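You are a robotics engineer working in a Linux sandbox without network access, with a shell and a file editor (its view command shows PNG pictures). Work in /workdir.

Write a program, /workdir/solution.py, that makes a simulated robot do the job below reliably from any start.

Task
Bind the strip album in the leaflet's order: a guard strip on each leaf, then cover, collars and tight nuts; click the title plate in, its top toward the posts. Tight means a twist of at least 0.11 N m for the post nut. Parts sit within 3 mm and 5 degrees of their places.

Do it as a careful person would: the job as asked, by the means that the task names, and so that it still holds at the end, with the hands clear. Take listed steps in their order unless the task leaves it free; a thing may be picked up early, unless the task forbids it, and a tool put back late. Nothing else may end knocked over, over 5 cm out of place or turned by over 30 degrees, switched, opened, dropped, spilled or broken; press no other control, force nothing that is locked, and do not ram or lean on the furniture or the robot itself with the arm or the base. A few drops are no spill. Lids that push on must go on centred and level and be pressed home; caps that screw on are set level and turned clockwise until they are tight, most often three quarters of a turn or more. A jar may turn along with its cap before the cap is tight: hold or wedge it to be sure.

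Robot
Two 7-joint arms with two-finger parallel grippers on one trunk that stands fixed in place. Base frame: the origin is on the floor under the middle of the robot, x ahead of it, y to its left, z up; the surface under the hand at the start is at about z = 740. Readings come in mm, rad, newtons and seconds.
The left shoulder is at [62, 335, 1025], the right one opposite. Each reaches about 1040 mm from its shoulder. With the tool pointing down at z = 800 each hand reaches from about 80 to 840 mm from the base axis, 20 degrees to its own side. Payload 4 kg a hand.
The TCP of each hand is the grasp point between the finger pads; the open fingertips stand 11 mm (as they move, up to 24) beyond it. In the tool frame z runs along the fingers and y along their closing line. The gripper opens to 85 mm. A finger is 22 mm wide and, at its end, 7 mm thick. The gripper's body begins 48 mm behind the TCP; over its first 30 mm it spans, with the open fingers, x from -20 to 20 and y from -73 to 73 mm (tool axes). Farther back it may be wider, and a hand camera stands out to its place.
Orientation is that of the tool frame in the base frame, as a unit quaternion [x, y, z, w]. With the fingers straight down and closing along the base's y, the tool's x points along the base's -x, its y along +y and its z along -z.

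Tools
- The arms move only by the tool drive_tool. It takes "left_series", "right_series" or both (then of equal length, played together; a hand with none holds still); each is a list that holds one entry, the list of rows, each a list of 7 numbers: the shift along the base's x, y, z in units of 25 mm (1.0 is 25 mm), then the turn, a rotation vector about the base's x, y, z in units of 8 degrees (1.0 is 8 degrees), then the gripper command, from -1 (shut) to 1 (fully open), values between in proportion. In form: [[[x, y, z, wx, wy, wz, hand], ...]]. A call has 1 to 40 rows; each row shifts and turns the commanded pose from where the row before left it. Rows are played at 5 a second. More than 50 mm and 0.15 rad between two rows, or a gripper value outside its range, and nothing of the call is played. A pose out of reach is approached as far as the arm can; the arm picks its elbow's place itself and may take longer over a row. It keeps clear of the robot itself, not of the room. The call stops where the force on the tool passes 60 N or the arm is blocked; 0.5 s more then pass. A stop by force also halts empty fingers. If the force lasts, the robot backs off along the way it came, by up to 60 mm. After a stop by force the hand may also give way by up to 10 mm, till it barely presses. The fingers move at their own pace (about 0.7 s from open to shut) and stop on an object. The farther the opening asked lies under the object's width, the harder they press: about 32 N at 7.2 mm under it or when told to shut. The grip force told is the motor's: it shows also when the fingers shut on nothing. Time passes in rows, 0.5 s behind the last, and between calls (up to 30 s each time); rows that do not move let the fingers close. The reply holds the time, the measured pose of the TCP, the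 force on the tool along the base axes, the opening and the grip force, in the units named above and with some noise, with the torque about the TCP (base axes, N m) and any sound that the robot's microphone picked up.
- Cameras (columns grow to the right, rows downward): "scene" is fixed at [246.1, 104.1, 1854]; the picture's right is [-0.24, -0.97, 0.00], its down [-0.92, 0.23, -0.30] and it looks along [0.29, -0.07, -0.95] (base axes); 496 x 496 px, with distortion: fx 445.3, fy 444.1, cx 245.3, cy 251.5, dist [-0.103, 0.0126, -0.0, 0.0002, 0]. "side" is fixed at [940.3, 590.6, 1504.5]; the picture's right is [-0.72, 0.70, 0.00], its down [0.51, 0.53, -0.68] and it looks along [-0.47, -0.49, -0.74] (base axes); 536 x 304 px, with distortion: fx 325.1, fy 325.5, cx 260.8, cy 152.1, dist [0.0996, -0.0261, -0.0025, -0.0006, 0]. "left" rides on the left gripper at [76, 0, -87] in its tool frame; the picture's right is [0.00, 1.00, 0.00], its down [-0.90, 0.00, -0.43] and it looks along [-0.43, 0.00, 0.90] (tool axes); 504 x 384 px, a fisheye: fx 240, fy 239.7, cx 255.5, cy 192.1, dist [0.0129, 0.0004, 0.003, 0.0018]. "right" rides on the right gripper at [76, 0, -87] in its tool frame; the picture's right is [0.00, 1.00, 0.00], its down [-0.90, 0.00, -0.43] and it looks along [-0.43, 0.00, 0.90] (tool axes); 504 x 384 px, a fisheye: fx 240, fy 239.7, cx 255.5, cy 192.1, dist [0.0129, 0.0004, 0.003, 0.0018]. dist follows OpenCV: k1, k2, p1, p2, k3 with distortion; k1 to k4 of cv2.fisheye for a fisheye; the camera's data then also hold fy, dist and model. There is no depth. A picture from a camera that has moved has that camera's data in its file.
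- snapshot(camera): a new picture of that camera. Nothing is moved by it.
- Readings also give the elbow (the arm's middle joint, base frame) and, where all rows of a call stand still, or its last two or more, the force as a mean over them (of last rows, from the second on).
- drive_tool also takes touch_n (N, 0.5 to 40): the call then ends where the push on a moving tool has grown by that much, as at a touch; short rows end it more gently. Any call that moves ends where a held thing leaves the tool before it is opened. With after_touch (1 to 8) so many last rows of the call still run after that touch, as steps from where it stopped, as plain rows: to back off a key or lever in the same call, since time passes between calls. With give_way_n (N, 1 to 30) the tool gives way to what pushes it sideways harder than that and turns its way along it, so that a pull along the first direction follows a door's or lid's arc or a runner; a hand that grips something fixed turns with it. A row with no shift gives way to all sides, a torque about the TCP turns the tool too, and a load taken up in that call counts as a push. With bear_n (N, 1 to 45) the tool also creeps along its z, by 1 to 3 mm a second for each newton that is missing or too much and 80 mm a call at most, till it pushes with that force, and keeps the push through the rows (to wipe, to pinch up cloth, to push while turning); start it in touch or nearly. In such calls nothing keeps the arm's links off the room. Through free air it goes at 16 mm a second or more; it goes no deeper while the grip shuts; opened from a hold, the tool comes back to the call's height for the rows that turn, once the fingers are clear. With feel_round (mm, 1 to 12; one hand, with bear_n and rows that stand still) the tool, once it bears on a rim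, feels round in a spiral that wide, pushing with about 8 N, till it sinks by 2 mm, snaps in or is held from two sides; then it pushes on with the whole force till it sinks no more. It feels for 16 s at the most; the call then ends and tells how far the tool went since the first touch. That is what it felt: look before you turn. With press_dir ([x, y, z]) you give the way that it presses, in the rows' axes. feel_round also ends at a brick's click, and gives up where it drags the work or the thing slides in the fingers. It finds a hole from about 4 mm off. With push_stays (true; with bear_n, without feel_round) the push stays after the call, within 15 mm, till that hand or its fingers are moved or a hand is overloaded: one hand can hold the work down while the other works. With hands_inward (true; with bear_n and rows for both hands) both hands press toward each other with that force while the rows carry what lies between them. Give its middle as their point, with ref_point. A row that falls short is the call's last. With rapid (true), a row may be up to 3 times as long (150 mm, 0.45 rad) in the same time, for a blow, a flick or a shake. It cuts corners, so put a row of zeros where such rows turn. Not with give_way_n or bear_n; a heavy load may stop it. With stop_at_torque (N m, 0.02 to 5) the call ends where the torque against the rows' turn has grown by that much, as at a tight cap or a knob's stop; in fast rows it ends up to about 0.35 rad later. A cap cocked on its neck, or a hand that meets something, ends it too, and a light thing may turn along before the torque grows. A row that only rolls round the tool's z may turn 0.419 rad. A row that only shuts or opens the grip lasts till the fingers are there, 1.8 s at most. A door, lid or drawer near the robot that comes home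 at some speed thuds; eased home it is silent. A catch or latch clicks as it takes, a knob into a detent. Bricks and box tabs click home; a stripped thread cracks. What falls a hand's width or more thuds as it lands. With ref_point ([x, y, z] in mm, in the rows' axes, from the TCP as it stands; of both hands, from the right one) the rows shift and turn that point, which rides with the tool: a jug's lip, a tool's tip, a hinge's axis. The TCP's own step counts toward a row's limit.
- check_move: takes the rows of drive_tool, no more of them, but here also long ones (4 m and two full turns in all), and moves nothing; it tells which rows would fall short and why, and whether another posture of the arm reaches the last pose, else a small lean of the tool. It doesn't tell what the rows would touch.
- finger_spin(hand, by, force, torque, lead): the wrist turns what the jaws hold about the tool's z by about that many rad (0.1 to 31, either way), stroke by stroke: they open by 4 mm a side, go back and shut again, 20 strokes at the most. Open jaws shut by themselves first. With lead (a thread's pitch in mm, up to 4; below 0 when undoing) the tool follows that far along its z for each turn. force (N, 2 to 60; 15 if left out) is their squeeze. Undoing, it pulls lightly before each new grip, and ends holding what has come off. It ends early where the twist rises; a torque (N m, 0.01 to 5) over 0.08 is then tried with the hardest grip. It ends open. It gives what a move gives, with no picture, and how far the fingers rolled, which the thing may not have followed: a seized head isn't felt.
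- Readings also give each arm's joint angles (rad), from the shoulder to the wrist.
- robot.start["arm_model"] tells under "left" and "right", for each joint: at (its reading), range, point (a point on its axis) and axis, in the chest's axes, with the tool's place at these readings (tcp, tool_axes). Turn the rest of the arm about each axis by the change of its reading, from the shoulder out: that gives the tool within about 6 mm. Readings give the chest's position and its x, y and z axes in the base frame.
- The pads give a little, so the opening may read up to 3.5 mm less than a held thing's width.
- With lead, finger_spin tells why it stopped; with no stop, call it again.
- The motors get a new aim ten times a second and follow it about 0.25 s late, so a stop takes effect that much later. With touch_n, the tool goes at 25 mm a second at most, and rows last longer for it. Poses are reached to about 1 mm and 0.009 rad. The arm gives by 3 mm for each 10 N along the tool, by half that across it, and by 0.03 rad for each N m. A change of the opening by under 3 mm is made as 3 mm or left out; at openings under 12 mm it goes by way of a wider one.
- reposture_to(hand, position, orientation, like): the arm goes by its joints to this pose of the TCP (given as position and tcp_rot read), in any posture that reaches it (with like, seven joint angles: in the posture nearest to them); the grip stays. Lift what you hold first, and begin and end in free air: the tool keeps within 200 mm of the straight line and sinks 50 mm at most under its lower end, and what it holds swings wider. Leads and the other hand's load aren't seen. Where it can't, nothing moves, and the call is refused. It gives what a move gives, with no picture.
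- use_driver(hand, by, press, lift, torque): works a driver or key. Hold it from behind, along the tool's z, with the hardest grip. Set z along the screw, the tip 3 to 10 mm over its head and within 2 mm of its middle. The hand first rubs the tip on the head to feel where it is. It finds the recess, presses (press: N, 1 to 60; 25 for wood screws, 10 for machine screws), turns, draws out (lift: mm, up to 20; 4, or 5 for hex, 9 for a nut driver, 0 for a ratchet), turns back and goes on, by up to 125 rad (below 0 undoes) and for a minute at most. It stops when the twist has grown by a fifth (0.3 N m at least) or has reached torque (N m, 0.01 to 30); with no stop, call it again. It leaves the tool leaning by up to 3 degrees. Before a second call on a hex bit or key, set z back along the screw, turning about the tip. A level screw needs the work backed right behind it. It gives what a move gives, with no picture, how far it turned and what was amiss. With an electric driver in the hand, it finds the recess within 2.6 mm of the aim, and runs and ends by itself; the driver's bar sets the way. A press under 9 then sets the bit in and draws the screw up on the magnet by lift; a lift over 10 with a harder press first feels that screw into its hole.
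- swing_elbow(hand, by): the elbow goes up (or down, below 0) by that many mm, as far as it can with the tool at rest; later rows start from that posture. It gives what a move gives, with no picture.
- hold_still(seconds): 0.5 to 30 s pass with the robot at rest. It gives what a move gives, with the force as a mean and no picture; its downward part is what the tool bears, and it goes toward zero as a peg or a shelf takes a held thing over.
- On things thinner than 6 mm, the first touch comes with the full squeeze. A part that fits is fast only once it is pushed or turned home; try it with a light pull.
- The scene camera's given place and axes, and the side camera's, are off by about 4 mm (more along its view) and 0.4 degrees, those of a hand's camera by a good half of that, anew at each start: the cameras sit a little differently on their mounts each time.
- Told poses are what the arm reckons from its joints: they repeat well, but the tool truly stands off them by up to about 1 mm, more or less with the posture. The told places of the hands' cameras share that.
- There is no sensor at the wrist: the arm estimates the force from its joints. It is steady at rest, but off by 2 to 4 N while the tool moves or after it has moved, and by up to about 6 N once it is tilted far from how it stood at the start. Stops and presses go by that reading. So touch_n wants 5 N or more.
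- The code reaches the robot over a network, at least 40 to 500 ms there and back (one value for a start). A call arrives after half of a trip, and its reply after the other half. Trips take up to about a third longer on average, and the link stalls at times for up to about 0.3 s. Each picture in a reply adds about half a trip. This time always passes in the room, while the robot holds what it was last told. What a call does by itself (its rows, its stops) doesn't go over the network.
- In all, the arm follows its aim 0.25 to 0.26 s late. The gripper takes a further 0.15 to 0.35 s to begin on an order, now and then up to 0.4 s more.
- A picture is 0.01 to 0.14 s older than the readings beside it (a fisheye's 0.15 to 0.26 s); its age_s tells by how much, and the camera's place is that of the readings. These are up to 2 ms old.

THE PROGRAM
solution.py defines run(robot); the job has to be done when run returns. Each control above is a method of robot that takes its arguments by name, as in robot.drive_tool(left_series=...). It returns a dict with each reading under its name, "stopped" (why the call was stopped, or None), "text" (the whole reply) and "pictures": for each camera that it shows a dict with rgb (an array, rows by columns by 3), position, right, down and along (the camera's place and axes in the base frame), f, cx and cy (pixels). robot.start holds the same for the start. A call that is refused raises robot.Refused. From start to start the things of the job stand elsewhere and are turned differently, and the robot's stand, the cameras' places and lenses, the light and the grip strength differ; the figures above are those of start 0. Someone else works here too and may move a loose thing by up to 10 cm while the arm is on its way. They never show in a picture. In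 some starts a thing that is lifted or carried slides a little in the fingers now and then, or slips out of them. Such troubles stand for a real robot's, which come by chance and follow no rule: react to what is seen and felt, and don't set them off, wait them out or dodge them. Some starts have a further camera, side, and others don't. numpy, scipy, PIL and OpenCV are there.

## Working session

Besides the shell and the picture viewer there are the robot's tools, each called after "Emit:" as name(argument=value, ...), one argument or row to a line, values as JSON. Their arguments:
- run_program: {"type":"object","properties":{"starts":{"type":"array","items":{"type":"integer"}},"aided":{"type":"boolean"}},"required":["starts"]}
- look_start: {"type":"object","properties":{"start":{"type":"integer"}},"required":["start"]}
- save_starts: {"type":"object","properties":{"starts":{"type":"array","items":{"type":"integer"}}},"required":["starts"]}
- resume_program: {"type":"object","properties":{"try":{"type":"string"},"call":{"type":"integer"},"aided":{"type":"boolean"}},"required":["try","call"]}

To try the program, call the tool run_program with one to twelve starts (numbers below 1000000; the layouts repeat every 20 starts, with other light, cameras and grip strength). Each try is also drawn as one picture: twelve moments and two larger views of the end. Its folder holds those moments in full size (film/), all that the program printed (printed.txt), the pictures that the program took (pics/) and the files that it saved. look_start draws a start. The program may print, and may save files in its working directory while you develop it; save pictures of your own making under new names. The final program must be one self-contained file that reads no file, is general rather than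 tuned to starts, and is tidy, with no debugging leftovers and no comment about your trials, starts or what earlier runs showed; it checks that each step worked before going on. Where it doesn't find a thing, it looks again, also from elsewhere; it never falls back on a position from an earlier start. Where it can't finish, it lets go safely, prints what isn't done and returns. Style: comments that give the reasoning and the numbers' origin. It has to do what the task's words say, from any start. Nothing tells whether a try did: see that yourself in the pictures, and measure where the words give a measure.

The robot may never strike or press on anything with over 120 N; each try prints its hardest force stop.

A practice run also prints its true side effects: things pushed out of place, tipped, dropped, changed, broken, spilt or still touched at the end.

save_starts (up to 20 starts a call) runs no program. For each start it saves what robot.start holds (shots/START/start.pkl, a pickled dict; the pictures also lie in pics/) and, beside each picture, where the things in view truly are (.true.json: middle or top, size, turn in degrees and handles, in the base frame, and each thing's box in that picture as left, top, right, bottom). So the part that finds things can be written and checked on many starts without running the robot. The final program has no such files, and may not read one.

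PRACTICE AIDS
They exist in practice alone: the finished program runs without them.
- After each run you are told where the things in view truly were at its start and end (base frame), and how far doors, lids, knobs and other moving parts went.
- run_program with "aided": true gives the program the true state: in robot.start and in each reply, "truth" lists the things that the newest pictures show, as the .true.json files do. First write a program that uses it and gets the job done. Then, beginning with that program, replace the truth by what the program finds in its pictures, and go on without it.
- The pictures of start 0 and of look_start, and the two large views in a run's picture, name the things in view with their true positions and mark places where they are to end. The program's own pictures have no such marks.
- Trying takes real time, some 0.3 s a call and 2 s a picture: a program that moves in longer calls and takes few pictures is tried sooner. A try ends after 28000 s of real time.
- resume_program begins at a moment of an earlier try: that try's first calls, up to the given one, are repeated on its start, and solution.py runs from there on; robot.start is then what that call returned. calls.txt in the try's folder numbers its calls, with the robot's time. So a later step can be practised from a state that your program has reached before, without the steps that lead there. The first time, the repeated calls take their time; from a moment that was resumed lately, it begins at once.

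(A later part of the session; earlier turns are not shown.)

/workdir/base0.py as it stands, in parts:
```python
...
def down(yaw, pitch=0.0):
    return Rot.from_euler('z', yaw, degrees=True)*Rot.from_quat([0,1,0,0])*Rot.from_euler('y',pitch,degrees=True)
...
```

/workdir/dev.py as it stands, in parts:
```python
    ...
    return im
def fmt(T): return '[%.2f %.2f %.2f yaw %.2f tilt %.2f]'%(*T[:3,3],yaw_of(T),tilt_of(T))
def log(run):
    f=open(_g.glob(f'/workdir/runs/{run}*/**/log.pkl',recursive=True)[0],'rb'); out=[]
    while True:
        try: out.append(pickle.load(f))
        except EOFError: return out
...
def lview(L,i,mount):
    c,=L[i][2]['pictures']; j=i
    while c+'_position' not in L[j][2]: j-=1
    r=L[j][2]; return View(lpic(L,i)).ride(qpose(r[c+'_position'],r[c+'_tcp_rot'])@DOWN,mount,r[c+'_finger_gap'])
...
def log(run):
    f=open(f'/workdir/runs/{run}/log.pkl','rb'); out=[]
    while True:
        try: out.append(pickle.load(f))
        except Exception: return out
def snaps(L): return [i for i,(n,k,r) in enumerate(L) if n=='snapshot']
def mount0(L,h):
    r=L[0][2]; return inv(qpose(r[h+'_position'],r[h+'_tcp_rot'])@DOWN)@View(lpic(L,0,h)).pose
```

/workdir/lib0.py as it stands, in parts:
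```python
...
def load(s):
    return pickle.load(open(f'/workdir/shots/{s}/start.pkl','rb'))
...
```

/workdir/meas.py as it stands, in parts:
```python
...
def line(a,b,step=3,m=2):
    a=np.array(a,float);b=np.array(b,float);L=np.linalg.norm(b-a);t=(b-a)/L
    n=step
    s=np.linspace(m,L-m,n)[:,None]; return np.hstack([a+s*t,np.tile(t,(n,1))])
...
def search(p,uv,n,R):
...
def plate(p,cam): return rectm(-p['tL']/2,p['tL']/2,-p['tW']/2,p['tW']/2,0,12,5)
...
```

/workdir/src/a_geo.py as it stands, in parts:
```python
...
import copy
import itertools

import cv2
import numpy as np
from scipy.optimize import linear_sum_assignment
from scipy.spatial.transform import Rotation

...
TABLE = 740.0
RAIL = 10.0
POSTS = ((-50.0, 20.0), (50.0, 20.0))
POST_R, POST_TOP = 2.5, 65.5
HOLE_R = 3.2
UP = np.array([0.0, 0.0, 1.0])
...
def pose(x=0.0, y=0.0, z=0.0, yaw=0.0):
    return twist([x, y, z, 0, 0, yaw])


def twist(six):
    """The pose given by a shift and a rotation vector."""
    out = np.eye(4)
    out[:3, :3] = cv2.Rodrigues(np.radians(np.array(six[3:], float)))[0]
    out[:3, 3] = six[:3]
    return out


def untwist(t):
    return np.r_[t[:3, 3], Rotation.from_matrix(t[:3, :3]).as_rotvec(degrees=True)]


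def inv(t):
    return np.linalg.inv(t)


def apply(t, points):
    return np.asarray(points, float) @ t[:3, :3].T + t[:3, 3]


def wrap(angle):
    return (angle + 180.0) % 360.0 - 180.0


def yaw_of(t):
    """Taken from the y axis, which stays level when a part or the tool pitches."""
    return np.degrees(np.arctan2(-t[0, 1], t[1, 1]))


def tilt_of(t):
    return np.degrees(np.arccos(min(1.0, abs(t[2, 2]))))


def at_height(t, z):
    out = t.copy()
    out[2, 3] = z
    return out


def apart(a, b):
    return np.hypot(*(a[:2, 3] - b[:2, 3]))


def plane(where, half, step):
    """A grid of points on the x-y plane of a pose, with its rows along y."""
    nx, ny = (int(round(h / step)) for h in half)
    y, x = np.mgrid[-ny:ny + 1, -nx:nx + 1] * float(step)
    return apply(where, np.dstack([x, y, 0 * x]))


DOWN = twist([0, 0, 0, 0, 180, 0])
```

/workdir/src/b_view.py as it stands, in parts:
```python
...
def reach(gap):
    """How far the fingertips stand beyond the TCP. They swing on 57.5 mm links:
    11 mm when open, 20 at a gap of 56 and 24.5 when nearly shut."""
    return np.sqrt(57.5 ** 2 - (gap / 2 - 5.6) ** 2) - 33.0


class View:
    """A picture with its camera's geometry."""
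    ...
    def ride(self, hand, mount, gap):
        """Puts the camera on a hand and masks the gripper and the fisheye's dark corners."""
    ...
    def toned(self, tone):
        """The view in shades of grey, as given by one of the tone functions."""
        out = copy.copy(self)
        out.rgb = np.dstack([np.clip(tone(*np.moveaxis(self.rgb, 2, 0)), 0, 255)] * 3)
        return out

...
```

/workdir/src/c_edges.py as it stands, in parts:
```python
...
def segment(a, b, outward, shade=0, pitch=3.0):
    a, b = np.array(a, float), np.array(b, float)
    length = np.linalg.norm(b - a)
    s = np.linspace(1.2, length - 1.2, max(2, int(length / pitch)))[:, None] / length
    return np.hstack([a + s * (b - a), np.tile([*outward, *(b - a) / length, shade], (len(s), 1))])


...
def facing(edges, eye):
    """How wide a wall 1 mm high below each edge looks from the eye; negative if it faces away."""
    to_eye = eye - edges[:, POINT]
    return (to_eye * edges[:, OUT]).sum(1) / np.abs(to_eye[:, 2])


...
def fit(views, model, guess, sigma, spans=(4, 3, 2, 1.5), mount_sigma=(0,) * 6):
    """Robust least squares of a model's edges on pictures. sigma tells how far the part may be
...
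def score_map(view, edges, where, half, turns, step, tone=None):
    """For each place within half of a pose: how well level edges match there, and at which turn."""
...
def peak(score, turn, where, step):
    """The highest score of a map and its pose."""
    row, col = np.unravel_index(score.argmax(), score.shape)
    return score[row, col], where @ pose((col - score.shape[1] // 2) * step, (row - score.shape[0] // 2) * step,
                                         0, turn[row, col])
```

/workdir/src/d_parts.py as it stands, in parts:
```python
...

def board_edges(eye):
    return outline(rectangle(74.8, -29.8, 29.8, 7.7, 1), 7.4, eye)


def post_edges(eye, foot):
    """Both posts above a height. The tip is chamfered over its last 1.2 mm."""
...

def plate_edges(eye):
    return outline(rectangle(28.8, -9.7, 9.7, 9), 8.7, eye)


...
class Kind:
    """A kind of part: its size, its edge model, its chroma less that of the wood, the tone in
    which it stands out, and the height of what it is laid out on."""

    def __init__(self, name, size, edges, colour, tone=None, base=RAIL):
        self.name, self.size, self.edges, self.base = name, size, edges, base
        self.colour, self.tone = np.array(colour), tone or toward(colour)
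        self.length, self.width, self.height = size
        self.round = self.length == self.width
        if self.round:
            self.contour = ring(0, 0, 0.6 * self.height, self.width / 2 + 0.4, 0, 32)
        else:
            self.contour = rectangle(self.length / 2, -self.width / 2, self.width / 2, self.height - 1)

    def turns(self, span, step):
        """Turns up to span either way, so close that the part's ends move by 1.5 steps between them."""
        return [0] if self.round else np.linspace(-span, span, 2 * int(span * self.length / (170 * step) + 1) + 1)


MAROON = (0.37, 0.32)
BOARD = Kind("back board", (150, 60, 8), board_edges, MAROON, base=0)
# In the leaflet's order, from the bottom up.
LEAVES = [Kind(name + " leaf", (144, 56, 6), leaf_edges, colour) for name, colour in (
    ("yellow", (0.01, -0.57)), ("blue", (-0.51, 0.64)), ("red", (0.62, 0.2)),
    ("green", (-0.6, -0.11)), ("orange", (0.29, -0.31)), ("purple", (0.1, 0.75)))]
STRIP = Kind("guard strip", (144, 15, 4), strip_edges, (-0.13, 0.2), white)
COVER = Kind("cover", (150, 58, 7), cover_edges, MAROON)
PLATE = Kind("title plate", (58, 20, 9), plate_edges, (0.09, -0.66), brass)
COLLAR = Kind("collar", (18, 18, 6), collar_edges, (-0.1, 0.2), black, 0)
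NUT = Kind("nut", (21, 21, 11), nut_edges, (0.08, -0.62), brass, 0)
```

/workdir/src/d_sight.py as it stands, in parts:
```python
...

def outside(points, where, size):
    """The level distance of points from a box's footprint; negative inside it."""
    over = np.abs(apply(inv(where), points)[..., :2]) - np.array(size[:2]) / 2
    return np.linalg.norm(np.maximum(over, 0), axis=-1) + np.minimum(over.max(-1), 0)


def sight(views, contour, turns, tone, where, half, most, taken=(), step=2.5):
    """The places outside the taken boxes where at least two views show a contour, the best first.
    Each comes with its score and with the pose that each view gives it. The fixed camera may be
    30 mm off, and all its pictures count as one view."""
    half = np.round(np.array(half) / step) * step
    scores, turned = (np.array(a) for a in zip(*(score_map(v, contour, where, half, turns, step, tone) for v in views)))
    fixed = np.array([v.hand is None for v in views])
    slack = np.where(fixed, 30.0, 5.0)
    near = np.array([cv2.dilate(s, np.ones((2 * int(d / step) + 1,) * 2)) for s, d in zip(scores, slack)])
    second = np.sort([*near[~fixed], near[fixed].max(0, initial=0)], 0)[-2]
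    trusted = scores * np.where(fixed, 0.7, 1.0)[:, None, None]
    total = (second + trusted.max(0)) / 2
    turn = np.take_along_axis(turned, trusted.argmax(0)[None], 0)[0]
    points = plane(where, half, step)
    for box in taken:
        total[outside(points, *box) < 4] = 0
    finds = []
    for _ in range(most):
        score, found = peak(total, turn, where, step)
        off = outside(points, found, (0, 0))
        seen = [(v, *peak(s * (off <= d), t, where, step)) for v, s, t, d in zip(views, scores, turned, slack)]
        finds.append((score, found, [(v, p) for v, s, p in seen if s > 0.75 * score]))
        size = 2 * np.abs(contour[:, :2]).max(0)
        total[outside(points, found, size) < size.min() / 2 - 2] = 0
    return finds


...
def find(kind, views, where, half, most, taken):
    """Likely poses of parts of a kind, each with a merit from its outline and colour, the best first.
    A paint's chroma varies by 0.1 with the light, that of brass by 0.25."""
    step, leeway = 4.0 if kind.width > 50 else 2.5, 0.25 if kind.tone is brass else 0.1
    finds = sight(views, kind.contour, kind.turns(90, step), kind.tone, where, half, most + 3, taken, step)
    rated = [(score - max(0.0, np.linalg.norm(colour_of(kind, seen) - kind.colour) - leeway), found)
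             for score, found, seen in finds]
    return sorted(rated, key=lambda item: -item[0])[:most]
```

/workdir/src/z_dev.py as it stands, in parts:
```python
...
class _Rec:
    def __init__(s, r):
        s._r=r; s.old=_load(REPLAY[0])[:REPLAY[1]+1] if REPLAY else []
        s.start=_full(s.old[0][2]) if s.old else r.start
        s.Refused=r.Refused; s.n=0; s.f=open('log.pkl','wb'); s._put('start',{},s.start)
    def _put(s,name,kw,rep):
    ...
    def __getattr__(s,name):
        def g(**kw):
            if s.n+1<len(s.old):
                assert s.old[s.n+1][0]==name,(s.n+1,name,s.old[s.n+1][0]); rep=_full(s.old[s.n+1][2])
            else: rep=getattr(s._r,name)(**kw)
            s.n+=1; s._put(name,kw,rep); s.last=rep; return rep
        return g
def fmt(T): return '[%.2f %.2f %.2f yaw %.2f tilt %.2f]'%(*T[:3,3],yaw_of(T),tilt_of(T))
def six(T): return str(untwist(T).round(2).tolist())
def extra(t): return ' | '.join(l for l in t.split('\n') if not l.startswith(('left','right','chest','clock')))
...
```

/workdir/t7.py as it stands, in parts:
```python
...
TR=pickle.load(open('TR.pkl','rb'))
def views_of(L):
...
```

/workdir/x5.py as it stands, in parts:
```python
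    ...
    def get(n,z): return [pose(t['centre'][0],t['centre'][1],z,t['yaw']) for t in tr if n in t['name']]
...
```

View /workdir/v/a.png

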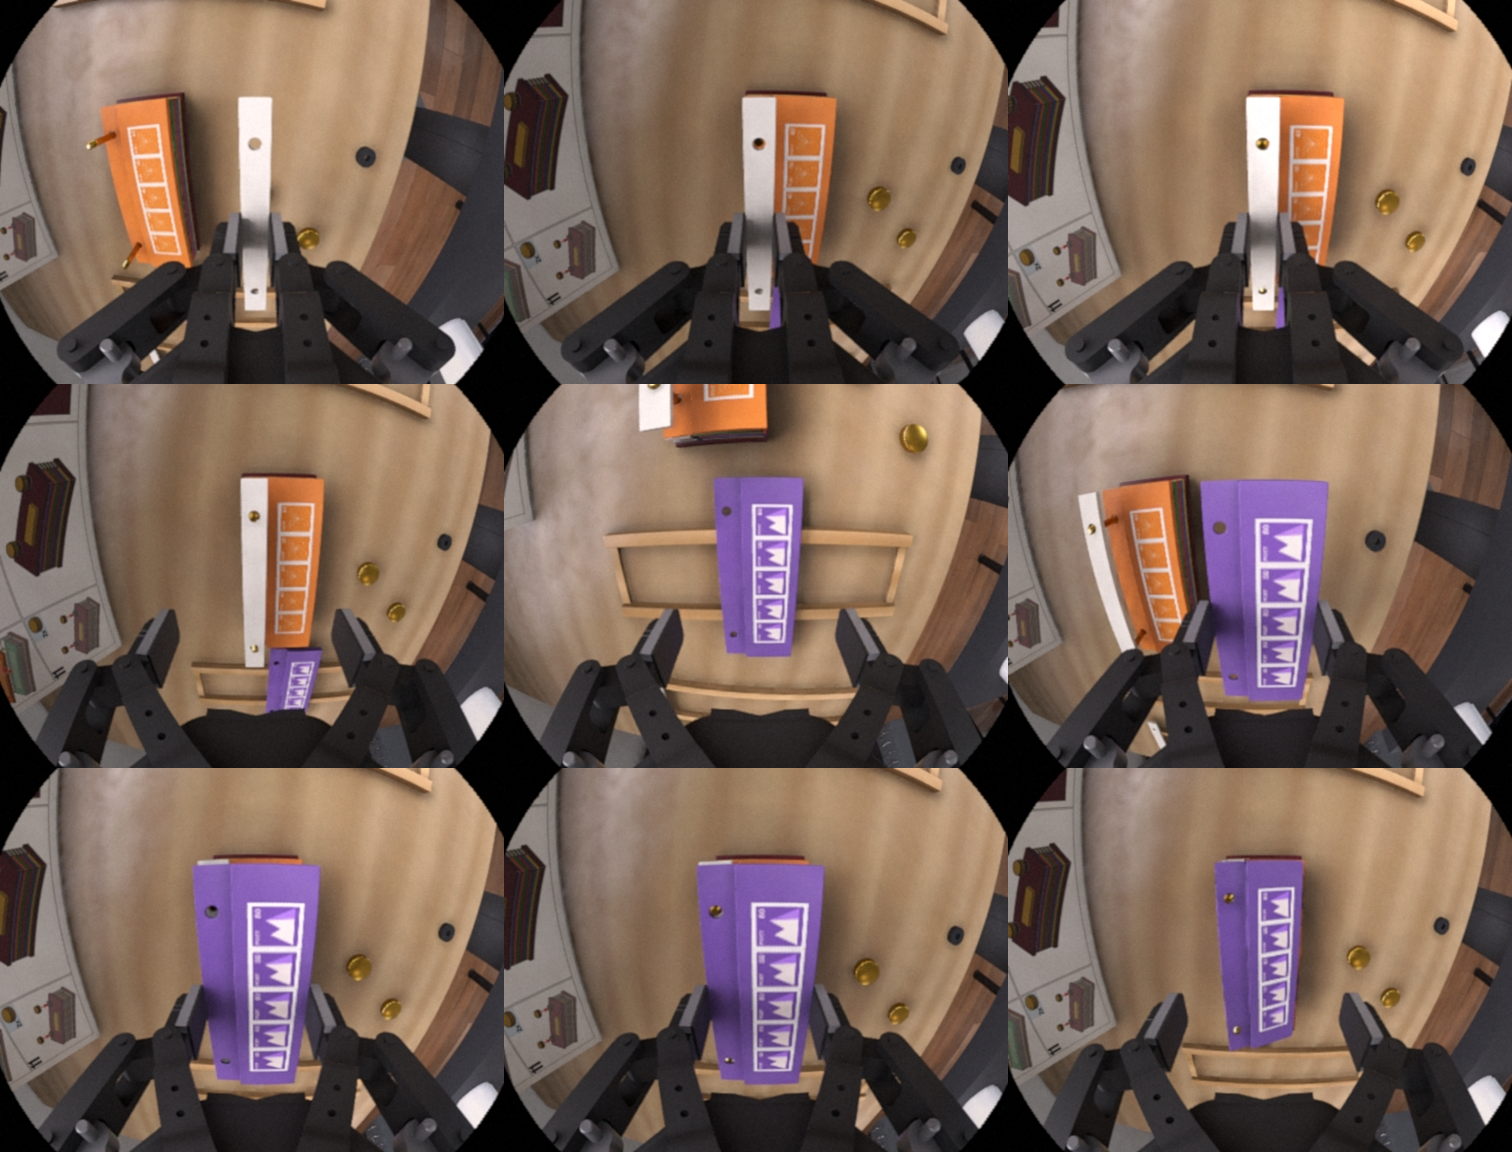

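```bash
cd /workdir && cp -r src src_old && python - <<'E'
import re
p='src/a_geo.py'; s=open(p).read()
s=s.replace("import itertools\n","import itertools\nfrom collections import Counter\n").replace("from scipy.optimize import linear_sum_assignment\n","")
s=s.replace('''def apart(a, b):''','''def levelled(t, z=None):
    return pose(*t[:2, 3], t[2, 3] if z is None else z, yaw_of(t))


def apart(a, b):''')
s=s.replace('''DOWN = twist([0, 0, 0, 0, 180, 0])
''','''def outside(points, where, size):
    """How far points are from a box that stands centred on a pose; negative inside it.
    A size without a height gives the distance from the footprint."""
    local = apply(inv(where), points) - (0, 0, size[-1] / 2)
    over = np.abs(local[..., :len(size)]) - np.array(size) / 2
    return np.linalg.norm(np.maximum(over, 0), axis=-1) + np.minimum(over.max(-1), 0)


DOWN = twist([0, 0, 0, 0, 180, 0])
FLIP = pose(yaw=180)
''')
open(p,'w').write(s)

p='src/d_parts.py'; s=open(p).read()
s=s.replace('''def board_edges(eye):
    return outline''','''def board_outline(eye):
    return outline''')
s=s.replace('''def plate_edges(eye):''','''def board_edges(eye):
    return np.vstack([board_outline(eye), post_edges(eye, 20)])


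def plate_edges(eye):''')
s=s.replace("        self.round = self.length == self.width\n","        self.round, self.long = self.length == self.width, self.length > 100\n")
s=s.replace('''which it stands out, and the height of what it is laid out on."""

    def __init__(self, name, size, edges, colour, tone=None, base=RAIL):
        self.name, self.size, self.edges, self.base = name, size, edges, base''','''which it stands out, the height of what it is laid out on, and its bite: how far above its
    underside the fingertips end in a grip."""

    def __init__(self, name, size, edges, colour, tone=None, base=RAIL, bite=-3.5):
        self.name, self.size, self.edges, self.base, self.bite = name, size, edges, base, bite''')
s=s.replace("board_edges, MAROON, base=0)","board_edges, MAROON, base=0, bite=1.5)").replace("cover_edges, MAROON)","cover_edges, MAROON, bite=0.7)")
s=s.replace("(0.09, -0.66), brass)","(0.08, -0.69), brass, bite=4.0)").replace("(-0.1, 0.2), black, 0)","(-0.12, 0.22), black, base=0, bite=1.2)").replace("(0.08, -0.62), brass, 0)","(0.1, -0.8), brass, base=0, bite=1.5)")
s=s.replace("MAROON = (0.37, 0.32)","MAROON = (0.4, 0.33)").replace("(-0.13, 0.2), white","(-0.15, 0.2), white")
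open(p,'w').write(s)

p='src/d_sight.py'; s=open(p).read()
s=re.sub(r'def outside\(.*?\n\n\n','',s,1,flags=re.S)
s=s.replace('''    for box in taken:
        total[outside(points, *box) < 4] = 0''','''    for box, size in taken:
        total[outside(points, box, size[:2]) < 4] = 0''')
s=s.replace("< size.min() / 2 - 2] = 0","< max(size.min() / 2 - 2, 9)] = 0")
s=s.replace('''    A paint's chroma varies by 0.1 with the light, that of brass by 0.25."""
    step, leeway = 4.0 if kind.width > 50 else 2.5, 0.25 if kind.tone is brass else 0.1''','''    A leaf's chroma varies by 0.1 with the light, that of the dark or shiny parts by more."""
    step = 4.0 if kind.width > 50 else 2.5
    leeway = 0.25 if kind.tone is brass else 0.15 if kind in (BOARD, COVER) else 0.1''')
s+='''

# The leaflet is an A3 sheet that leans back by 35 degrees. Its frame is at the middle of its
# foot, with x pointing behind it; SHEET is the frame of its face, with y up the slope.
SHEET = pose(yaw=-90) @ twist([0, 0, 0, 55, 0, 0])


def find_leaflet(views):
    """Of all long edges toward something pale, the one with paper above it and wood at both ends."""
    def merit(candidate):
        score, _, sightings = candidate
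        shares = np.zeros((3, 2))
        for view, foot in sightings:
            grey = view.toned(paper)
            wood, valid = grey.plan(foot @ pose(-20), (10, 210), 10)
            limit = np.median(wood[valid]) + 25 if valid.any() else 255
            for share, (x, half) in zip(shares, ((0, 200), (-250, 20), (250, 20))):
                image, valid = grey.plan(foot @ SHEET @ pose(x, 50), (half, 40), 10)
                share += (image[valid, 0] > limit).sum(), valid.sum()
        return score + shares[:, 0] / (shares[:, 1] + 1) @ (1, -0.5, -0.5)

    edge = segment((0, -212, 1), (0, 212, 1), (-1, 0, 0))
    candidates = sight(views, edge, np.arange(-36, 37, 1.5), paper, pose(720, 0, TABLE), (220, 240), 10, step=4)
    note("leaflet", sorted((round(float(merit(c)), 2) for c in candidates), reverse=True)[:3])  # DEV
    return max(candidates, key=merit)[1]


# ---------------------------------------------------------------- measuring from close up
# A model on its part has a support of 0.7 to 1; turned end for end, or on another thing, it has less.
FOUND, CERTAIN = 0.65, 0.87


def match(view, kind, guesses, sigma):
    """The best fit from several guesses; the later ones are left out once a fit is certain."""
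    best, shadings = None, [view.toned(brass), view] if kind.tone is brass else [view]
    for guess in guesses:
        for shaded in shadings:
            found = fit([shaded], kind.edges, guess, sigma, (5, 4, 3, 2, 1.5))
            if best is None or found.support > best.support + 0.04:
                best = found
            if best.support > CERTAIN:
                return best
    return best


def measure(view, kind, guess, levels=()):
    """A part within 30 mm and 12 degrees of a guess, at the guess's height or on one of the levels.
    Where it lies on one of these to within the fit's noise, it is taken to lie flat on it."""
    def guesses():
        yield guess
        for z in heights:
            flat = levelled(guess, z)
            _, rough = peak(*score_map(view, kind.contour, flat, (30, 30), kind.turns(12, 1.5), 1.5, kind.tone), flat, 1.5)
            yield rough
            if kind.long:
                yield rough @ FLIP

    heights = [guess[2, 3]] + [z for z in levels if abs(z - guess[2, 3]) > 2]
    found = match(view, kind, guesses(), [3, 3, 0, 0, 0, 0] if kind.round else [4, 4, 5, 4, 4, 4])
    z = min(levels or heights, key=lambda level: abs(level - found.pose[2, 3]))
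    note("  measure", kind.name, fmt(found.pose), round(found.support, 2), found.count)  # DEV
    if abs(z - found.pose[2, 3]) < (2.9 if kind.long else 4.5) and tilt_of(found.pose) < (3 if kind.width > 50 else 6):
        eye = view.pose[:3, 3]
        along_ray = eye + (found.pose[:3, 3] - eye) * (z - eye[2]) / (found.pose[2, 3] - eye[2])
        flat = pose(*along_ray, yaw_of(found.pose))
        found.pose = match(view, kind, [flat], [2, 2, 0.3, 0, 0, 0 if kind.round else 2]).pose
    return found


# The main strokes of the title "COIL STRIPS" on the plate's face, as x0, y0, x1, y1.
TITLE = [(x, -2, x, 2) for x in (-22, -16.6, -13, -10.6, -7.7, 3.7, 7.6, 10, 12.8, 15.7)] + [
    (-7.7, -2.2, -5, -2.2), (-2, 1, 0.6, -1), (2, 2.2, 5.5, 2.2), (17.8, 0.5, 17.8, 2), (19.6, 1, 22.2, -1)]


def uprightness(view, plate):
    """By how much better the title reads with its top toward the plate's y than the other way.
    The letters show darker or brighter than the brass, with what it mirrors, so each quarter
    of the title is matched in the shading that suits it."""
    def detail(image):
        return cv2.GaussianBlur(image, (0, 0), 1) - cv2.GaussianBlur(image, (0, 0), sigmaX=6, sigmaY=1)

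    def likeness(template):
        quarters = [[cv2.matchTemplate(image[:, x:x + 73], template[:, x:x + 48], cv2.TM_CCOEFF_NORMED)
                     for image in shadings] for x in range(0, 192, 48)]
        return np.max(quarters, 1).mean(0).max()

    title = np.zeros((28, 192), np.float32)
    for stroke in (4 * np.array(TITLE) + (96, 14, 96, 14)).round().astype(int).tolist():
        cv2.line(title, tuple(stroke[:2]), tuple(stroke[2:]), 1, 3)
    title = detail(cv2.GaussianBlur(title, (0, 0), 1.2))
    green, yellow = (v.plan(plate @ pose(z=PLATE.height), (27, 6.5), 0.25)[0][..., 1] for v in (view, view.toned(brass)))
    shadings = [detail(green), detail(-green), detail(-yellow)]
    return likeness(title) - likeness(cv2.flip(title, -1))
'''
open(p,'w').write(s)
E
cat > src/e_arm.py <<'E'


# ---------------------------------------------------------------- the arms

# With the TCP at this height the fingertips pass 15 mm above a nut on its post.
CLEAR = 850.0
# The wrist's centre lies 309.5 behind the TCP. The elbow's stops keep it between 237 and 736
# from the shoulder; a little is left spare.
WRIST, SPAN = 309.5, (241.0, 733.0)


class Trouble(Exception):
    """A step did not work out."""


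class Arm:
    """One arm. Its poses are those of the hand: the TCP with z up, the camera on its -x side
    and the fingers closing along its y. load is the kind of part it holds, held that part's
    pose in the hand."""

    def __init__(self, robot, name):
        self.robot, self.name = robot, name
        self.side = 1 if name == "left" else -1
        self.shoulder = np.array([62.0, 335.0 * self.side, 1025.0])
        self.load, self.held, self.heard = None, pose(), ""
        self.read(robot.start)
        self.aim, self.order = self.pose, self.gap
        self.mount = inv(self.pose) @ View(robot.start["pictures"][name]).pose

    def read(self, reply):
        tool = np.eye(4)
        tool[:3, :3] = Rotation.from_quat(reply[self.name + "_tcp_rot"]).as_matrix()
        tool[:3, 3] = reply[self.name + "_position"]
        self.pose = tool @ DOWN
        self.gap = reply[self.name + "_finger_gap"]
        self.wrist = -self.side * np.degrees(reply[self.name + "_joint angles"][6])
        self.stopped = reply.get("stopped") or ""
        self.heard += str(reply.get("heard") or "")

    def look(self):
        """The camera's place is derived from the hand's reading: its told place wanders 1 mm against that."""
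        picture = self.robot.snapshot(camera=self.name)["pictures"][self.name]
        return View(picture).ride(self.pose, self.mount, self.gap)

    def easy_yaw(self, where):
        """The wrist is in the middle of its range when the camera is on the side away from the shoulder."""
        x, y, _ = where[:3, 3] - self.shoulder
        return np.degrees(np.arctan2(y, x)) - 180.0

    def winding(self, where):
        return wrap(yaw_of(where) - self.easy_yaw(where))

    def strain(self, where):
        return abs(self.winding(where))

    def _extension(self, where):
        """The level way from the shoulder to the wrist, its length, and the limits of that length."""
        way = apply(where, WRIST * UP) - self.shoulder
        return way[:2], np.hypot(*way[:2]), np.sqrt(np.maximum(np.square(SPAN) - way[2] ** 2, 0))

    def margin(self, where):
        """How far a pose lies inside the arm's reach, which is taken to end 150 across the middle."""
        _, length, (near, far) = self._extension(where)
        return min(length - near, far - length, self.side * where[1, 3] + 150)

    def _state(self, where):
        """Place, yaw, pitch and roll. Yaw is counted from the wrist's middle, so no turn crosses its stop."""
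        yaw, pitch, roll = Rotation.from_matrix(where[:3, :3]).as_euler("ZYX", degrees=True)
        easy = self.easy_yaw(where)
        return np.r_[where[:3, 3], easy + wrap(yaw - easy), pitch, roll]

    def _path(self, targets, step):
        """Poses along straight lines through the targets, each drawn into reach. They are at most
        step mm and 8 degrees apart, or 23 degrees where the hand only rolls."""
        state = self._state(self.aim)
        wound = self.easy_yaw(self.aim) + self.wrist
        state[3] = wound + wrap(state[3] - wound)
        for target in targets:
            goal = self._state(target)
            change = goal - state
            rolls = np.abs(np.delete(change, 3)).max() < 1e-6 and tilt_of(target) < 0.01
            count = int(max(np.linalg.norm(change[:3]) / step, np.linalg.norm(change[3:]) / (23.1 if rolls else 8))) + 1
            for between in np.linspace(state, goal, count + 1)[1:]:
                where = twist([*between[:3], *Rotation.from_euler("ZYX", between[3:], True).as_rotvec(degrees=True)])
                way, length, limits = self._extension(where)
                yield pose(*way * (np.clip(length, *limits) / length - 1)) @ where
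            state = goal

    def push(self, *targets, step=5.0, **options):
        """A move in which the hand may bear on something. Rows add to the commanded pose, which is
        not told, so aim keeps count of it; after a stop it is about where the hand is."""
        grip, rows = float(np.clip(self.order / 42.5 - 1, -1, 1)), []
        for where in list(self._path(targets, step)):
            row = np.r_[(where - self.aim)[:3, 3] / 25, untwist(where @ inv(self.aim))[3:] / 8]
            pieces = int(np.linalg.norm(row[:3]) / 1.95) + 1
            rows += [(row / pieces).round(7).tolist() + [grip]] * pieces
            self.aim = where
        rows += [[0.0] * 6 + [grip]] * (1 if targets else 2)
        for first in range(0, len(rows), 40):
            try:
                self.read(self.robot.drive_tool(**{self.name + "_series": [rows[first:first + 40]]}, **options))
            except self.robot.Refused as refusal:
                self.stopped = f"refused: {refusal}"
            if self.stopped:
                self.aim = self.pose
                break
        # The pads give by up to 3.5 mm; fingers that close by more have lost their part.
        if self.load and self.gap < self.load.width - 5:
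            raise Trouble(f"the {self.load.name} is not in the fingers")
        if self.stopped and "as much as was asked" not in self.stopped:
            raise Trouble(f"the {self.name} arm {self.stopped}")

    def go(self, *targets, step=40.0):
        """A move through free air. The hand settles up to 0.5 mm off the commanded pose, so one
        reading corrects the count of that pose only in part, unless it is far off."""
        for tolerance in (1.5, 3.0):
            self.push(*targets, step=step)
            off = untwist(inv(self.aim) @ self.pose)
            if max(np.linalg.norm(off[:3]), np.linalg.norm(off[3:])) < tolerance:
                self.aim = self.aim @ twist(0.35 * off)
                return
            note("  astray", self.name, off.round(1))  # DEV
            self.aim, targets = self.pose, targets[-1:]
        raise Trouble(f"the {self.name} arm fell short")

    def feel(self, target, force=8, step=4.0):
        """Goes toward a target till the hand touches something; tells how far above it the hand stays."""
        self.push(target, step=step, touch_n=force)
        note("  feel", self.name, six(inv(target) @ self.pose), bool(self.stopped))  # DEV
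        return self.pose[2, 3] - target[2, 3]

    def wriggle(self, depth, radius):
        """Goes down in circles that widen and close again, so that a hole finds its post. The arm is
        soft, 1.2 N for each mm, so what stays caught is pressed only lightly."""
        s = np.linspace(0, 1, 21)[1:]
        circle = radius * np.sqrt(np.abs(np.sin(np.pi * s))) * np.exp(5j * np.pi * s)
        self.push(*(pose(c.real, c.imag, -z) @ self.aim for c, z in zip(circle, depth * s)))
        note("  wriggle", six(inv(self.aim) @ self.pose))  # DEV

    def jaws(self, gap):
        self.order = gap
        self.push()

    def grip(self, kind, where):
        """Closes 8 mm under the part's width, for about 23 N. The pads centre and square a flat part."""
        self.load, self.held = kind, inv(self.pose) @ where
        self.held[1, 3] = 0
        if tilt_of(self.held) < 2:
            self.held = pose(*self.held[:3, 3], 0 if kind.round else 180 * round(yaw_of(self.held) / 180))
        self.jaws(kind.width - 8)
        note("  grip", self.name, kind.name, self.gap, six(self.held))  # DEV
        if self.gap > kind.width + 4:
            raise Trouble(f"the fingers did not close on the {kind.name}")

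    def look_at_load(self):
        """Measures how the load sits in the hand, and gives the view. A long part can be followed if
        it slides or swings between the pads; in a small one the camera cannot tell these two apart."""
        view, kind = self.look(), self.load
        expected, slides = self.pose @ self.held, [(0, 0)]
        if kind.long:
            sigma, slides = [1.5, 1, 1, 1.5, 2, 1], itertools.product((0, 6, -6, 12, -12), (0, 5, -5))
        else:
            sigma = [1.5, 0.5, 0.2, 0, 0, 0] if kind.round else [1.5, 0.5, 0.5, 0.5, 1, 1]
        found = match(view, kind, (expected @ twist([x, 0, 0, 0, pitch, 0]) for pitch, x in slides), sigma)
        note("  load", six(inv(expected) @ found.pose), round(found.support, 2), self.gap)  # DEV
        if found.support < FOUND or (not kind.long and apart(found.pose, expected) > 1.8):
            raise Trouble(f"the {kind.name} has shifted in the fingers")
        self.held, view.blockers = inv(self.pose) @ found.pose, [(found.pose, kind.size)]
        return view
E
cat > src/f_album.py <<'E'


# ---------------------------------------------------------------- the album

class Album:
    """The back board's pose, and the parts on it so far with their seats in its frame."""

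    def __init__(self, where):
        self.pose, self.parts = where, [(BOARD, pose())]

    def top(self):
        return [(kind, seat) for kind, seat in self.parts if kind.long][-1]

    def height(self):
        kind, seat = self.top()
        return seat[2, 3] + kind.height

    def fittings(self):
        return [(self.pose @ seat, kind.size) for kind, seat in self.parts if not kind.long]

    def boxes(self):
        posts = [(self.pose @ pose(*post), (5, 5, POST_TOP)) for post in POSTS]
        return [(self.pose, (*BOARD.size[:2], self.height()))] + posts + self.fittings()

    def track(self, view, top=None, by_posts=True):
        """Finds the album by its top layer, which has to lie flat at its height; tells whether it did.
        As a layer has 0.7 mm of play, the posts and the board's foot then refine the pose."""
        def fixed_edges(eye):
            foot = board_outline(eye)
            return np.vstack([foot[(facing(foot, eye) > 0) | (kind is BOARD)], post_edges(eye, seat[2, 3] + kind.height + 2)])

        kind, seat = top or self.top()
        view.blockers += self.fittings()
        layer = measure(view, kind, self.pose @ seat)
        if layer.support < FOUND or tilt_of(layer.pose) > 1 or abs(layer.pose[2, 3] - TABLE - seat[2, 3]) > 2.5:
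            return False
        # A strip looks the same end for end.
        turned = kind is STRIP and abs(wrap(yaw_of(layer.pose) - yaw_of(self.pose))) > 90
        where = layer.pose @ (FLIP if turned else pose()) @ inv(seat)
        posts = fit([view], fixed_edges, where, [0.7, 0.7, 0.3, 0, 0, 0.5], (3, 2, 1.5))
        note("  track", six(inv(self.pose) @ where), "posts", six(inv(where) @ posts.pose), round(posts.support, 2), posts.count)  # DEV
        if posts.support < 0.45 and apart(where, self.pose) > 5:
            return False
        self.pose = levelled(posts.pose if by_posts and posts.support > 0.45 else where, TABLE)
        return True
E
cat > src/g_bench.py <<'E'


# ---------------------------------------------------------------- the table and the loose parts

# The fingers open by this much more than a part's width; the parts on a rack lie 30 mm apart.
OPEN = 13.0


def hand_balls(gap):
    """The fingers, their links, the gripper's body, the camera and the wrist as rows of x, y, z, radius."""
    tip, y = reach(gap), gap / 2
    finger = [(x, y + 3.5, 4 - tip, 4) for x in (-7.5, 0, 7.5)] + [(x, y + 5, 18 - tip, 6) for x in (-6, 6)]
    finger = np.array(finger + [(0, y + 8, 32 - tip, 12), (0, y + 24, 52 - tip, 18), (0, 53, 66, 22)])
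    return np.vstack([finger, finger * (1, -1, 1, 1), [(-80, 0, 95, 28), (0, 0, 100, 42), (0, 0, 160, 48), (0, 0, 230, 55)]])


class Bench:
    """Knows where the loose parts lie and what stands in the way, and moves the arms among them."""

    def __init__(self, robot, wanted):
        self.robot, self.wanted = robot, Counter(wanted)
        self.arms = [Arm(robot, "right"), Arm(robot, "left")]
        self.leaflet = self.album = None
        self.lying, self.rails, self.slots = [], [], []
        self.surveys, self.failed_grips = 0, []

    # -------- getting about

    def in_front(self, where):
        """A pose drawn back to 35 mm before the leaflet's foot, where a hand can turn with a leaf in it."""
        if self.leaflet is None:
            return where
        depth = max(0.0, apply(inv(self.leaflet), where[:3, 3])[0] + 35)
        return pose(*-depth * self.leaflet[:3, 0]) @ where

    def _cross(self, arm, target):
        """Up, across and down. A load is carried no higher than it takes to pass 10 mm above the posts."""
        height = TABLE + POST_TOP + 10 + max(reach(arm.gap), -arm.held[2, 3]) if arm.load else CLEAR
        start, end = (at_height(t, max(height, t[2, 3])) for t in (arm.aim, target))
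        near = apart(start, end) < 15 and abs(wrap(yaw_of(start) - yaw_of(end))) < 20
        way = [start] if near else [start, self.in_front(start), self.in_front(end)]
        arm.go(*way, end, target, step=30 if arm.load else 45)

    def park(self, arm):
        """Beside the trunk, out of the other arm's way and of the fixed camera's view."""
        place = pose(300, 520 * arm.side, 950, 180)
        if apart(arm.pose, place) > 10:
            self._cross(arm, place)

    def travel(self, arm, target, gap=None):
        for other in self.arms:
            if other is not arm:
                self.park(other)
        if gap is not None and gap != arm.order:
            if arm.aim[2, 3] < CLEAR - 5:
                arm.go(at_height(arm.aim, CLEAR))
            arm.order = gap
        self._cross(arm, target)
        if gap is not None and abs(arm.gap - gap) > 3:
            arm.jaws(gap)

    def nearest_arm(self, where):
        """The arm that is at work already, if it reaches there."""
        above = levelled(where, CLEAR)
        return min(self.arms, key=lambda arm: apart(arm.pose, where) + 100 * max(0.0, -arm.margin(above)))

    def view_of(self, where, height=CLEAR):
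        """A look from above a pose, along it, with the fingers out of the picture's middle."""
        arm, above = self.nearest_arm(where), levelled(where, height)
        turns = [t for t in (above, above @ FLIP) if arm.strain(t) < 150]
        self.travel(arm, min(turns, key=lambda t: abs(arm.winding(t) - arm.wrist)), gap=85)
        return arm.look()

    # -------- searching

    def known(self, kind):
        return [where for other, where in self.lying if other is kind]

    def forget(self, kind, where, within=20):
        self.lying = [(k, w) for k, w in self.lying if k is not kind or apart(w, where) > within]

    def leaflet_shade(self):
        """The leaflet and what it hides from the cameras. Its drawings show the very parts sought."""
        return self.leaflet @ pose(145), (300, 430)

    def survey(self):
        """Sweeps the table with both hands' cameras and notes where the parts still wanted lie.
        Each survey looks from other places than the one before."""
        x, z, yaw, stops = ((500, 1000, -90, (40, 220, 400)), (470, 980, 90, (100, 280, 460)),
                            (600, 980, -90, (0, 170, 340)))[self.surveys % 3]
        self.surveys, views = self.surveys + 1, []
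        for arm in self.arms:
            for y in stops:
                self.travel(arm, pose(x, y * arm.side, z, yaw * arm.side), gap=85)
                views.append(arm.look())
            self.park(arm)
        views.append(View(self.robot.snapshot(camera="scene")["pictures"]["scene"]))
        if self.leaflet is None:
            self.leaflet = find_leaflet(views)
            note("leaflet", fmt(self.leaflet))  # DEV
        # The most distinct kinds come first, so that their prints are not taken for strips or collars.
        self.lying, taken = [], [self.leaflet_shade()] + (self.album.boxes() if self.album else [])
        for kind in (*LEAVES, BOARD, COVER, STRIP, PLATE, COLLAR, NUT):
            if self.wanted[kind]:
                finds = find(kind, views, pose(570, 0, TABLE + kind.base), (330, 510), self.wanted[kind], taken)
                places = [where for merit, where in finds if merit > 0.55]
                self.lying += [(kind, where) for where in places]
                taken += [(where, kind.size) for where in places]
                note("survey", kind.name, [(round(float(m), 2), fmt(w)) for m, w in finds])  # DEV

    def look_around(self, kind, spot):
        """Places within 140 mm of a spot where a part may lie: on the table, on a rack or on the album."""
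        arm, views = self.nearest_arm(spot), []
        above = pose(*spot[:2, 3], 940, arm.easy_yaw(spot))
        for offset in ((10, -70), (90, 0), (10, 70)):
            self.travel(arm, self.in_front(above @ pose(*offset)), gap=85)
            views.append(arm.look())
        taken = [self.leaflet_shade()] + [(where, (10, 10)) for other, where in self.lying if other is not kind]
        areas = [(pose(*spot[:2, 3], TABLE + kind.base), (140, 140))]
        if self.album:
            taken += [(self.album.pose @ seat, kind.size) for k, seat in self.album.parts if k is kind and kind.round]
            areas.append((self.album.pose @ pose(z=self.album.height()), (140, 140) if kind.long else (80, 35)))
        finds = sorted((f for area in areas for f in find(kind, views, *area, 2, taken)), key=lambda f: -f[0])
        note("around", kind.name, [(round(float(m), 2), fmt(w)) for m, w in finds])  # DEV
        return [where for merit, where in finds[:3] if merit > 0.45]

    def guesses(self, kind):
        """Where a part may lie: where it was last seen, then near there, then anywhere on the table."""
        for last_seen in self.known(kind)[:1]:
            yield last_seen
            yield from self.look_around(kind, last_seen)
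        for _ in range(2):
            self.survey()
            yield from self.known(kind)

    def levels(self, kind, where):
        """The heights on which a part may rest. A round part looks alike on all, so its guess has to do."""
        if kind.round:
            return []
        on_album = self.album and apart(where, self.album.pose) < 90
        return [TABLE, TABLE + RAIL] + ([TABLE + self.album.height(), TABLE + SHOULDER] if on_album else [])

    # -------- picking up and setting down

    def obstacles(self):
        """Boxes of all that is known to stand on the table. The leaflet's has 10 mm to spare."""
        boxes = [(where, kind.size) for kind, where in self.lying] + self.rails
        boxes.append((self.leaflet @ SHEET @ pose(0, 150, -15), (440, 310, 20)))
        return boxes + (self.album.boxes() if self.album else [])

    def plan_grip(self, kind, where, takers, goal):
        """The best arm and hand pose for a grip. It should leave 5 mm of room, spare the wrist here and
        at the goal, and differ from grips that failed. The hand leans only for reach or for room."""
        flat = levelled(where, where[2, 3] - abs(where[2, 1]) * kind.width / 2)
        boxes = [(box, size) for box, size in self.obstacles() if apart(box, where) < 400
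                 and (box[2, 3] + size[2] > flat[2, 3] + 3) and (size != kind.size or apart(box, where) > 20)]
        balls, options = hand_balls(kind.width + OPEN), []
        for lean in (0, 3, 6, 9, 12, 16):
            if options and min(cost for cost, _, _ in options) < 12 + lean:
                break
            ways = np.radians(np.arange(0, 360, 45)) if lean else [0]
            for yaw, way in itertools.product(range(0, 360, 15 if kind.round else 180), ways):
                hand = flat @ pose(0, 0, kind.bite, yaw) @ twist([0, 0, 0, lean * np.cos(way), lean * np.sin(way), 0])
                low_corner = hand[2, 3] - np.abs(hand[2, :2]) @ (11, (kind.width + OPEN) / 2 + 7)
                lift = max(0.0, TABLE - 0.3 - low_corner)
                hand = pose(z=lift) @ hand @ pose(z=reach(kind.width))
                arms = [arm for arm in self.arms if arm.margin(hand) > 1 and arm.strain(hand) < 155]
                if not arms:
                    continue
                room = min([5.0] + [(outside(apply(hand, balls[:, :3]), *box) - balls[:, 3]).min() for box in boxes])
                repeats = sum(apart(old, hand) < 10 and abs(old[:3, 1] @ hand[:3, 1]) > 0.9 for old in self.failed_grips)
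                cost = 3 * (5 - room) + (12 + lean + 5 * lift if lean else 0) + 6 * repeats
                for arm in arms:
                    strain = max(arm.strain(hand), 0 if kind.round else arm.strain(goal @ pose(yaw=yaw)))
                    ease = (strain / 60) ** 2 - 0.005 * arm.side * where[1, 3] + (0 if arm in takers else 12)
                    options.append((cost + ease, arm, hand))
        if not options:
            raise Trouble(f"the {kind.name} is out of reach")
        cost, arm, hand = min(options, key=lambda option: option[0])
        note("  plan", arm.name, fmt(hand), round(cost, 1))  # DEV
        return arm, hand

    def read_title(self, arm, view, plate):
        """The plate's pose with its y toward the title's top. One view gives a lead of 0.07 to 0.3;
        more are taken, under other reflections, till the lead is clear."""
        lead, hand = uprightness(view, plate), arm.aim
        for x, y in ((0, 0), (45, 0), (20, 20), (20, -20), (70, 0)):
            if abs(lead) > 0.2:
                break
            self.travel(arm, at_height(hand @ pose(x, y), self.hover_height(plate)))
            view = arm.look()
            lead += uprightness(view, match(view, PLATE, [plate], [1, 1, 0.3, 0, 0, 1]).pose)
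        note("  title", round(float(lead), 2))  # DEV
        return plate if lead > 0 else plate @ FLIP

    def hover_height(self, where):
        """As close above a part as a hand may move about: away from the album nothing stands 25 mm high."""
        return CLEAR if apart(where, self.album.pose) < 220 else where[2, 3] + 50

    def approach(self, kind, guess, takers, goal):
        """Brings a hand above a part and looks till two looks agree, for the part may have been moved.
        Gives the arm, its pose for the grip and the part's pose, or None if the part is not there."""
        arm, hand = self.plan_grip(kind, guess, takers, goal)
        self.travel(arm, at_height(hand, max(CLEAR, hand[2, 3] + 50)), gap=kind.width + OPEN)
        for looks in range(4):
            view = arm.look()
            found = measure(view, kind, guess, self.levels(kind, guess))
            if found.support < FOUND:
                return None
            self.forget(kind, guess)
            self.forget(kind, found.pose)
            self.lying.insert(0, (kind, found.pose))
            if looks and apart(found.pose, guess) < 2 and (kind.round or found.pose[:3, 0] @ guess[:3, 0] > 0.99):
                shift = levelled(found.pose) @ inv(levelled(guess))
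                return arm, pose(*(found.pose - guess)[:3, 3]) @ hand if kind.round else shift @ hand, found.pose
            guess = self.read_title(arm, view, found.pose) if kind is PLATE else found.pose
            arm, hand = self.plan_grip(kind, guess, takers, goal)
            self.travel(arm, pose(z=45) @ hand, gap=kind.width + OPEN)
        return None

    def pick(self, kind, takers, goal):
        """Finds a part and grips it. Gives the arm and whether the grip is square on a part that lay flat."""
        for guess in self.guesses(kind):
            plan = self.approach(kind, guess, takers, goal)
            if plan:
                break
            self.forget(kind, guess)
        else:
            raise Trouble(f"no {kind.name} is to be seen")
        arm, hand, where = plan
        self.failed_grips.append(hand)
        # Fingers that land on something still hold the part if they cover 2 mm of its side.
        short = arm.feel(hand)
        if short > kind.height - kind.bite - 2:
            raise Trouble(f"something is in the way of the {kind.name}")
        self.forget(kind, where)
        arm.grip(kind, where)
        self.failed_grips.pop()
        square = short < 1.5 and tilt_of(arm.held) < 2
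        if square and kind.long and abs(where[2, 3] - TABLE - RAIL) < 2:
            self.slots.append(where)
        return arm, square

    def fetch(self, kind, takers, goal):
        """Gets a part squarely into the hand of one of the takers. What can only be had askew, or by
        the other arm, is first set down at a better place."""
        def suits(spot):
            return any(taker.margin(levelled(spot, CLEAR)) > 45 for taker in takers)

        for _ in range(3):
            arm, square = self.pick(kind, takers, goal)
            if square and arm in takers:
                return arm
            self.set_down(arm, suits)
        raise Trouble(f"the {kind.name} cannot be gripped squarely")

    def free_spot(self, arm, suits):
        """The nearest suitable place for the load with room for fingers around it: a rack's emptied slot
        for what belongs on one, else the table, within the stretch on which things are known to stand."""
        kind, now, boxes = arm.load, arm.pose @ arm.held, self.obstacles()
        stands = np.array([box[:2, 3] for box, _ in self.rails])
        places = itertools.product(*(np.arange(low, high, 8) for low, high in zip(stands.min(0), stands.max(0))))
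        spots = np.array([pose(x, y, TABLE, yaw_of(now)) for x, y in places] + (self.slots if kind.long else []))
        face = plane(pose(z=kind.height / 2), (kind.length / 2, kind.width / 2), min(kind.width / 2, 15)).reshape(-1, 3)
        points = face @ spots[:, :3, :3].transpose(0, 2, 1) + spots[:, None, :3, 3]
        lack = np.zeros(len(spots))
        for box, size in boxes:
            in_way = box[2, 3] + size[2] > spots[:, 2, 3] + 3
            lack = np.maximum(lack, in_way * ((15 if kind.long else 30) - outside(points, box, size).min(1)))
        cost = np.hypot(*(spots - now)[:, :2, 3].T) + 30 * lack + 30 * np.abs(spots[:, 2, 3] - TABLE - kind.base)
        for spot in spots[np.argsort(cost)]:
            for hand in sorted((spot @ inv(arm.held), spot @ FLIP @ inv(arm.held)), key=lambda t: -t[:3, 1] @ arm.pose[:3, 1]):
                if arm.margin(hand) > 5 and arm.strain(hand) < 155 and suits(spot):
                    return hand
        raise Trouble(f"there is no place for the {kind.name}")

    def set_down(self, arm, suits=lambda spot: True):
        hand = self.free_spot(arm, suits)
        note("set down", arm.load.name, fmt(hand))  # DEV
        self.travel(arm, pose(z=35) @ hand)
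        arm.feel(hand, force=6, step=3)
        self.release(arm)

    def release(self, arm):
        """Lets go, and notes the place for the next search."""
        kind, arm.load = arm.load, None
        self.lying.insert(0, (kind, arm.pose @ arm.held))
        arm.jaws(kind.width + OPEN)

    def recover(self):
        """Empties the hands after a failed step. What is still held is set down; what is not will be
        sought below where the hand last had it."""
        for arm in self.arms:
            kind = arm.load
            if kind and -5 < arm.gap - kind.width < 4:
                self.set_down(arm)
            elif kind:
                self.release(arm)
                self.lying[0] = kind, levelled(self.lying[0][1], TABLE + kind.base)
E
cat > src/h_job.py <<'E'


# ---------------------------------------------------------------- the job

def steps():
    """The leaflet's steps, each a kind of part with the seats that it may take on the board.
    A strip lies on the 2 mm hinge of its leaf and fills it up to the leaf's 6 mm."""
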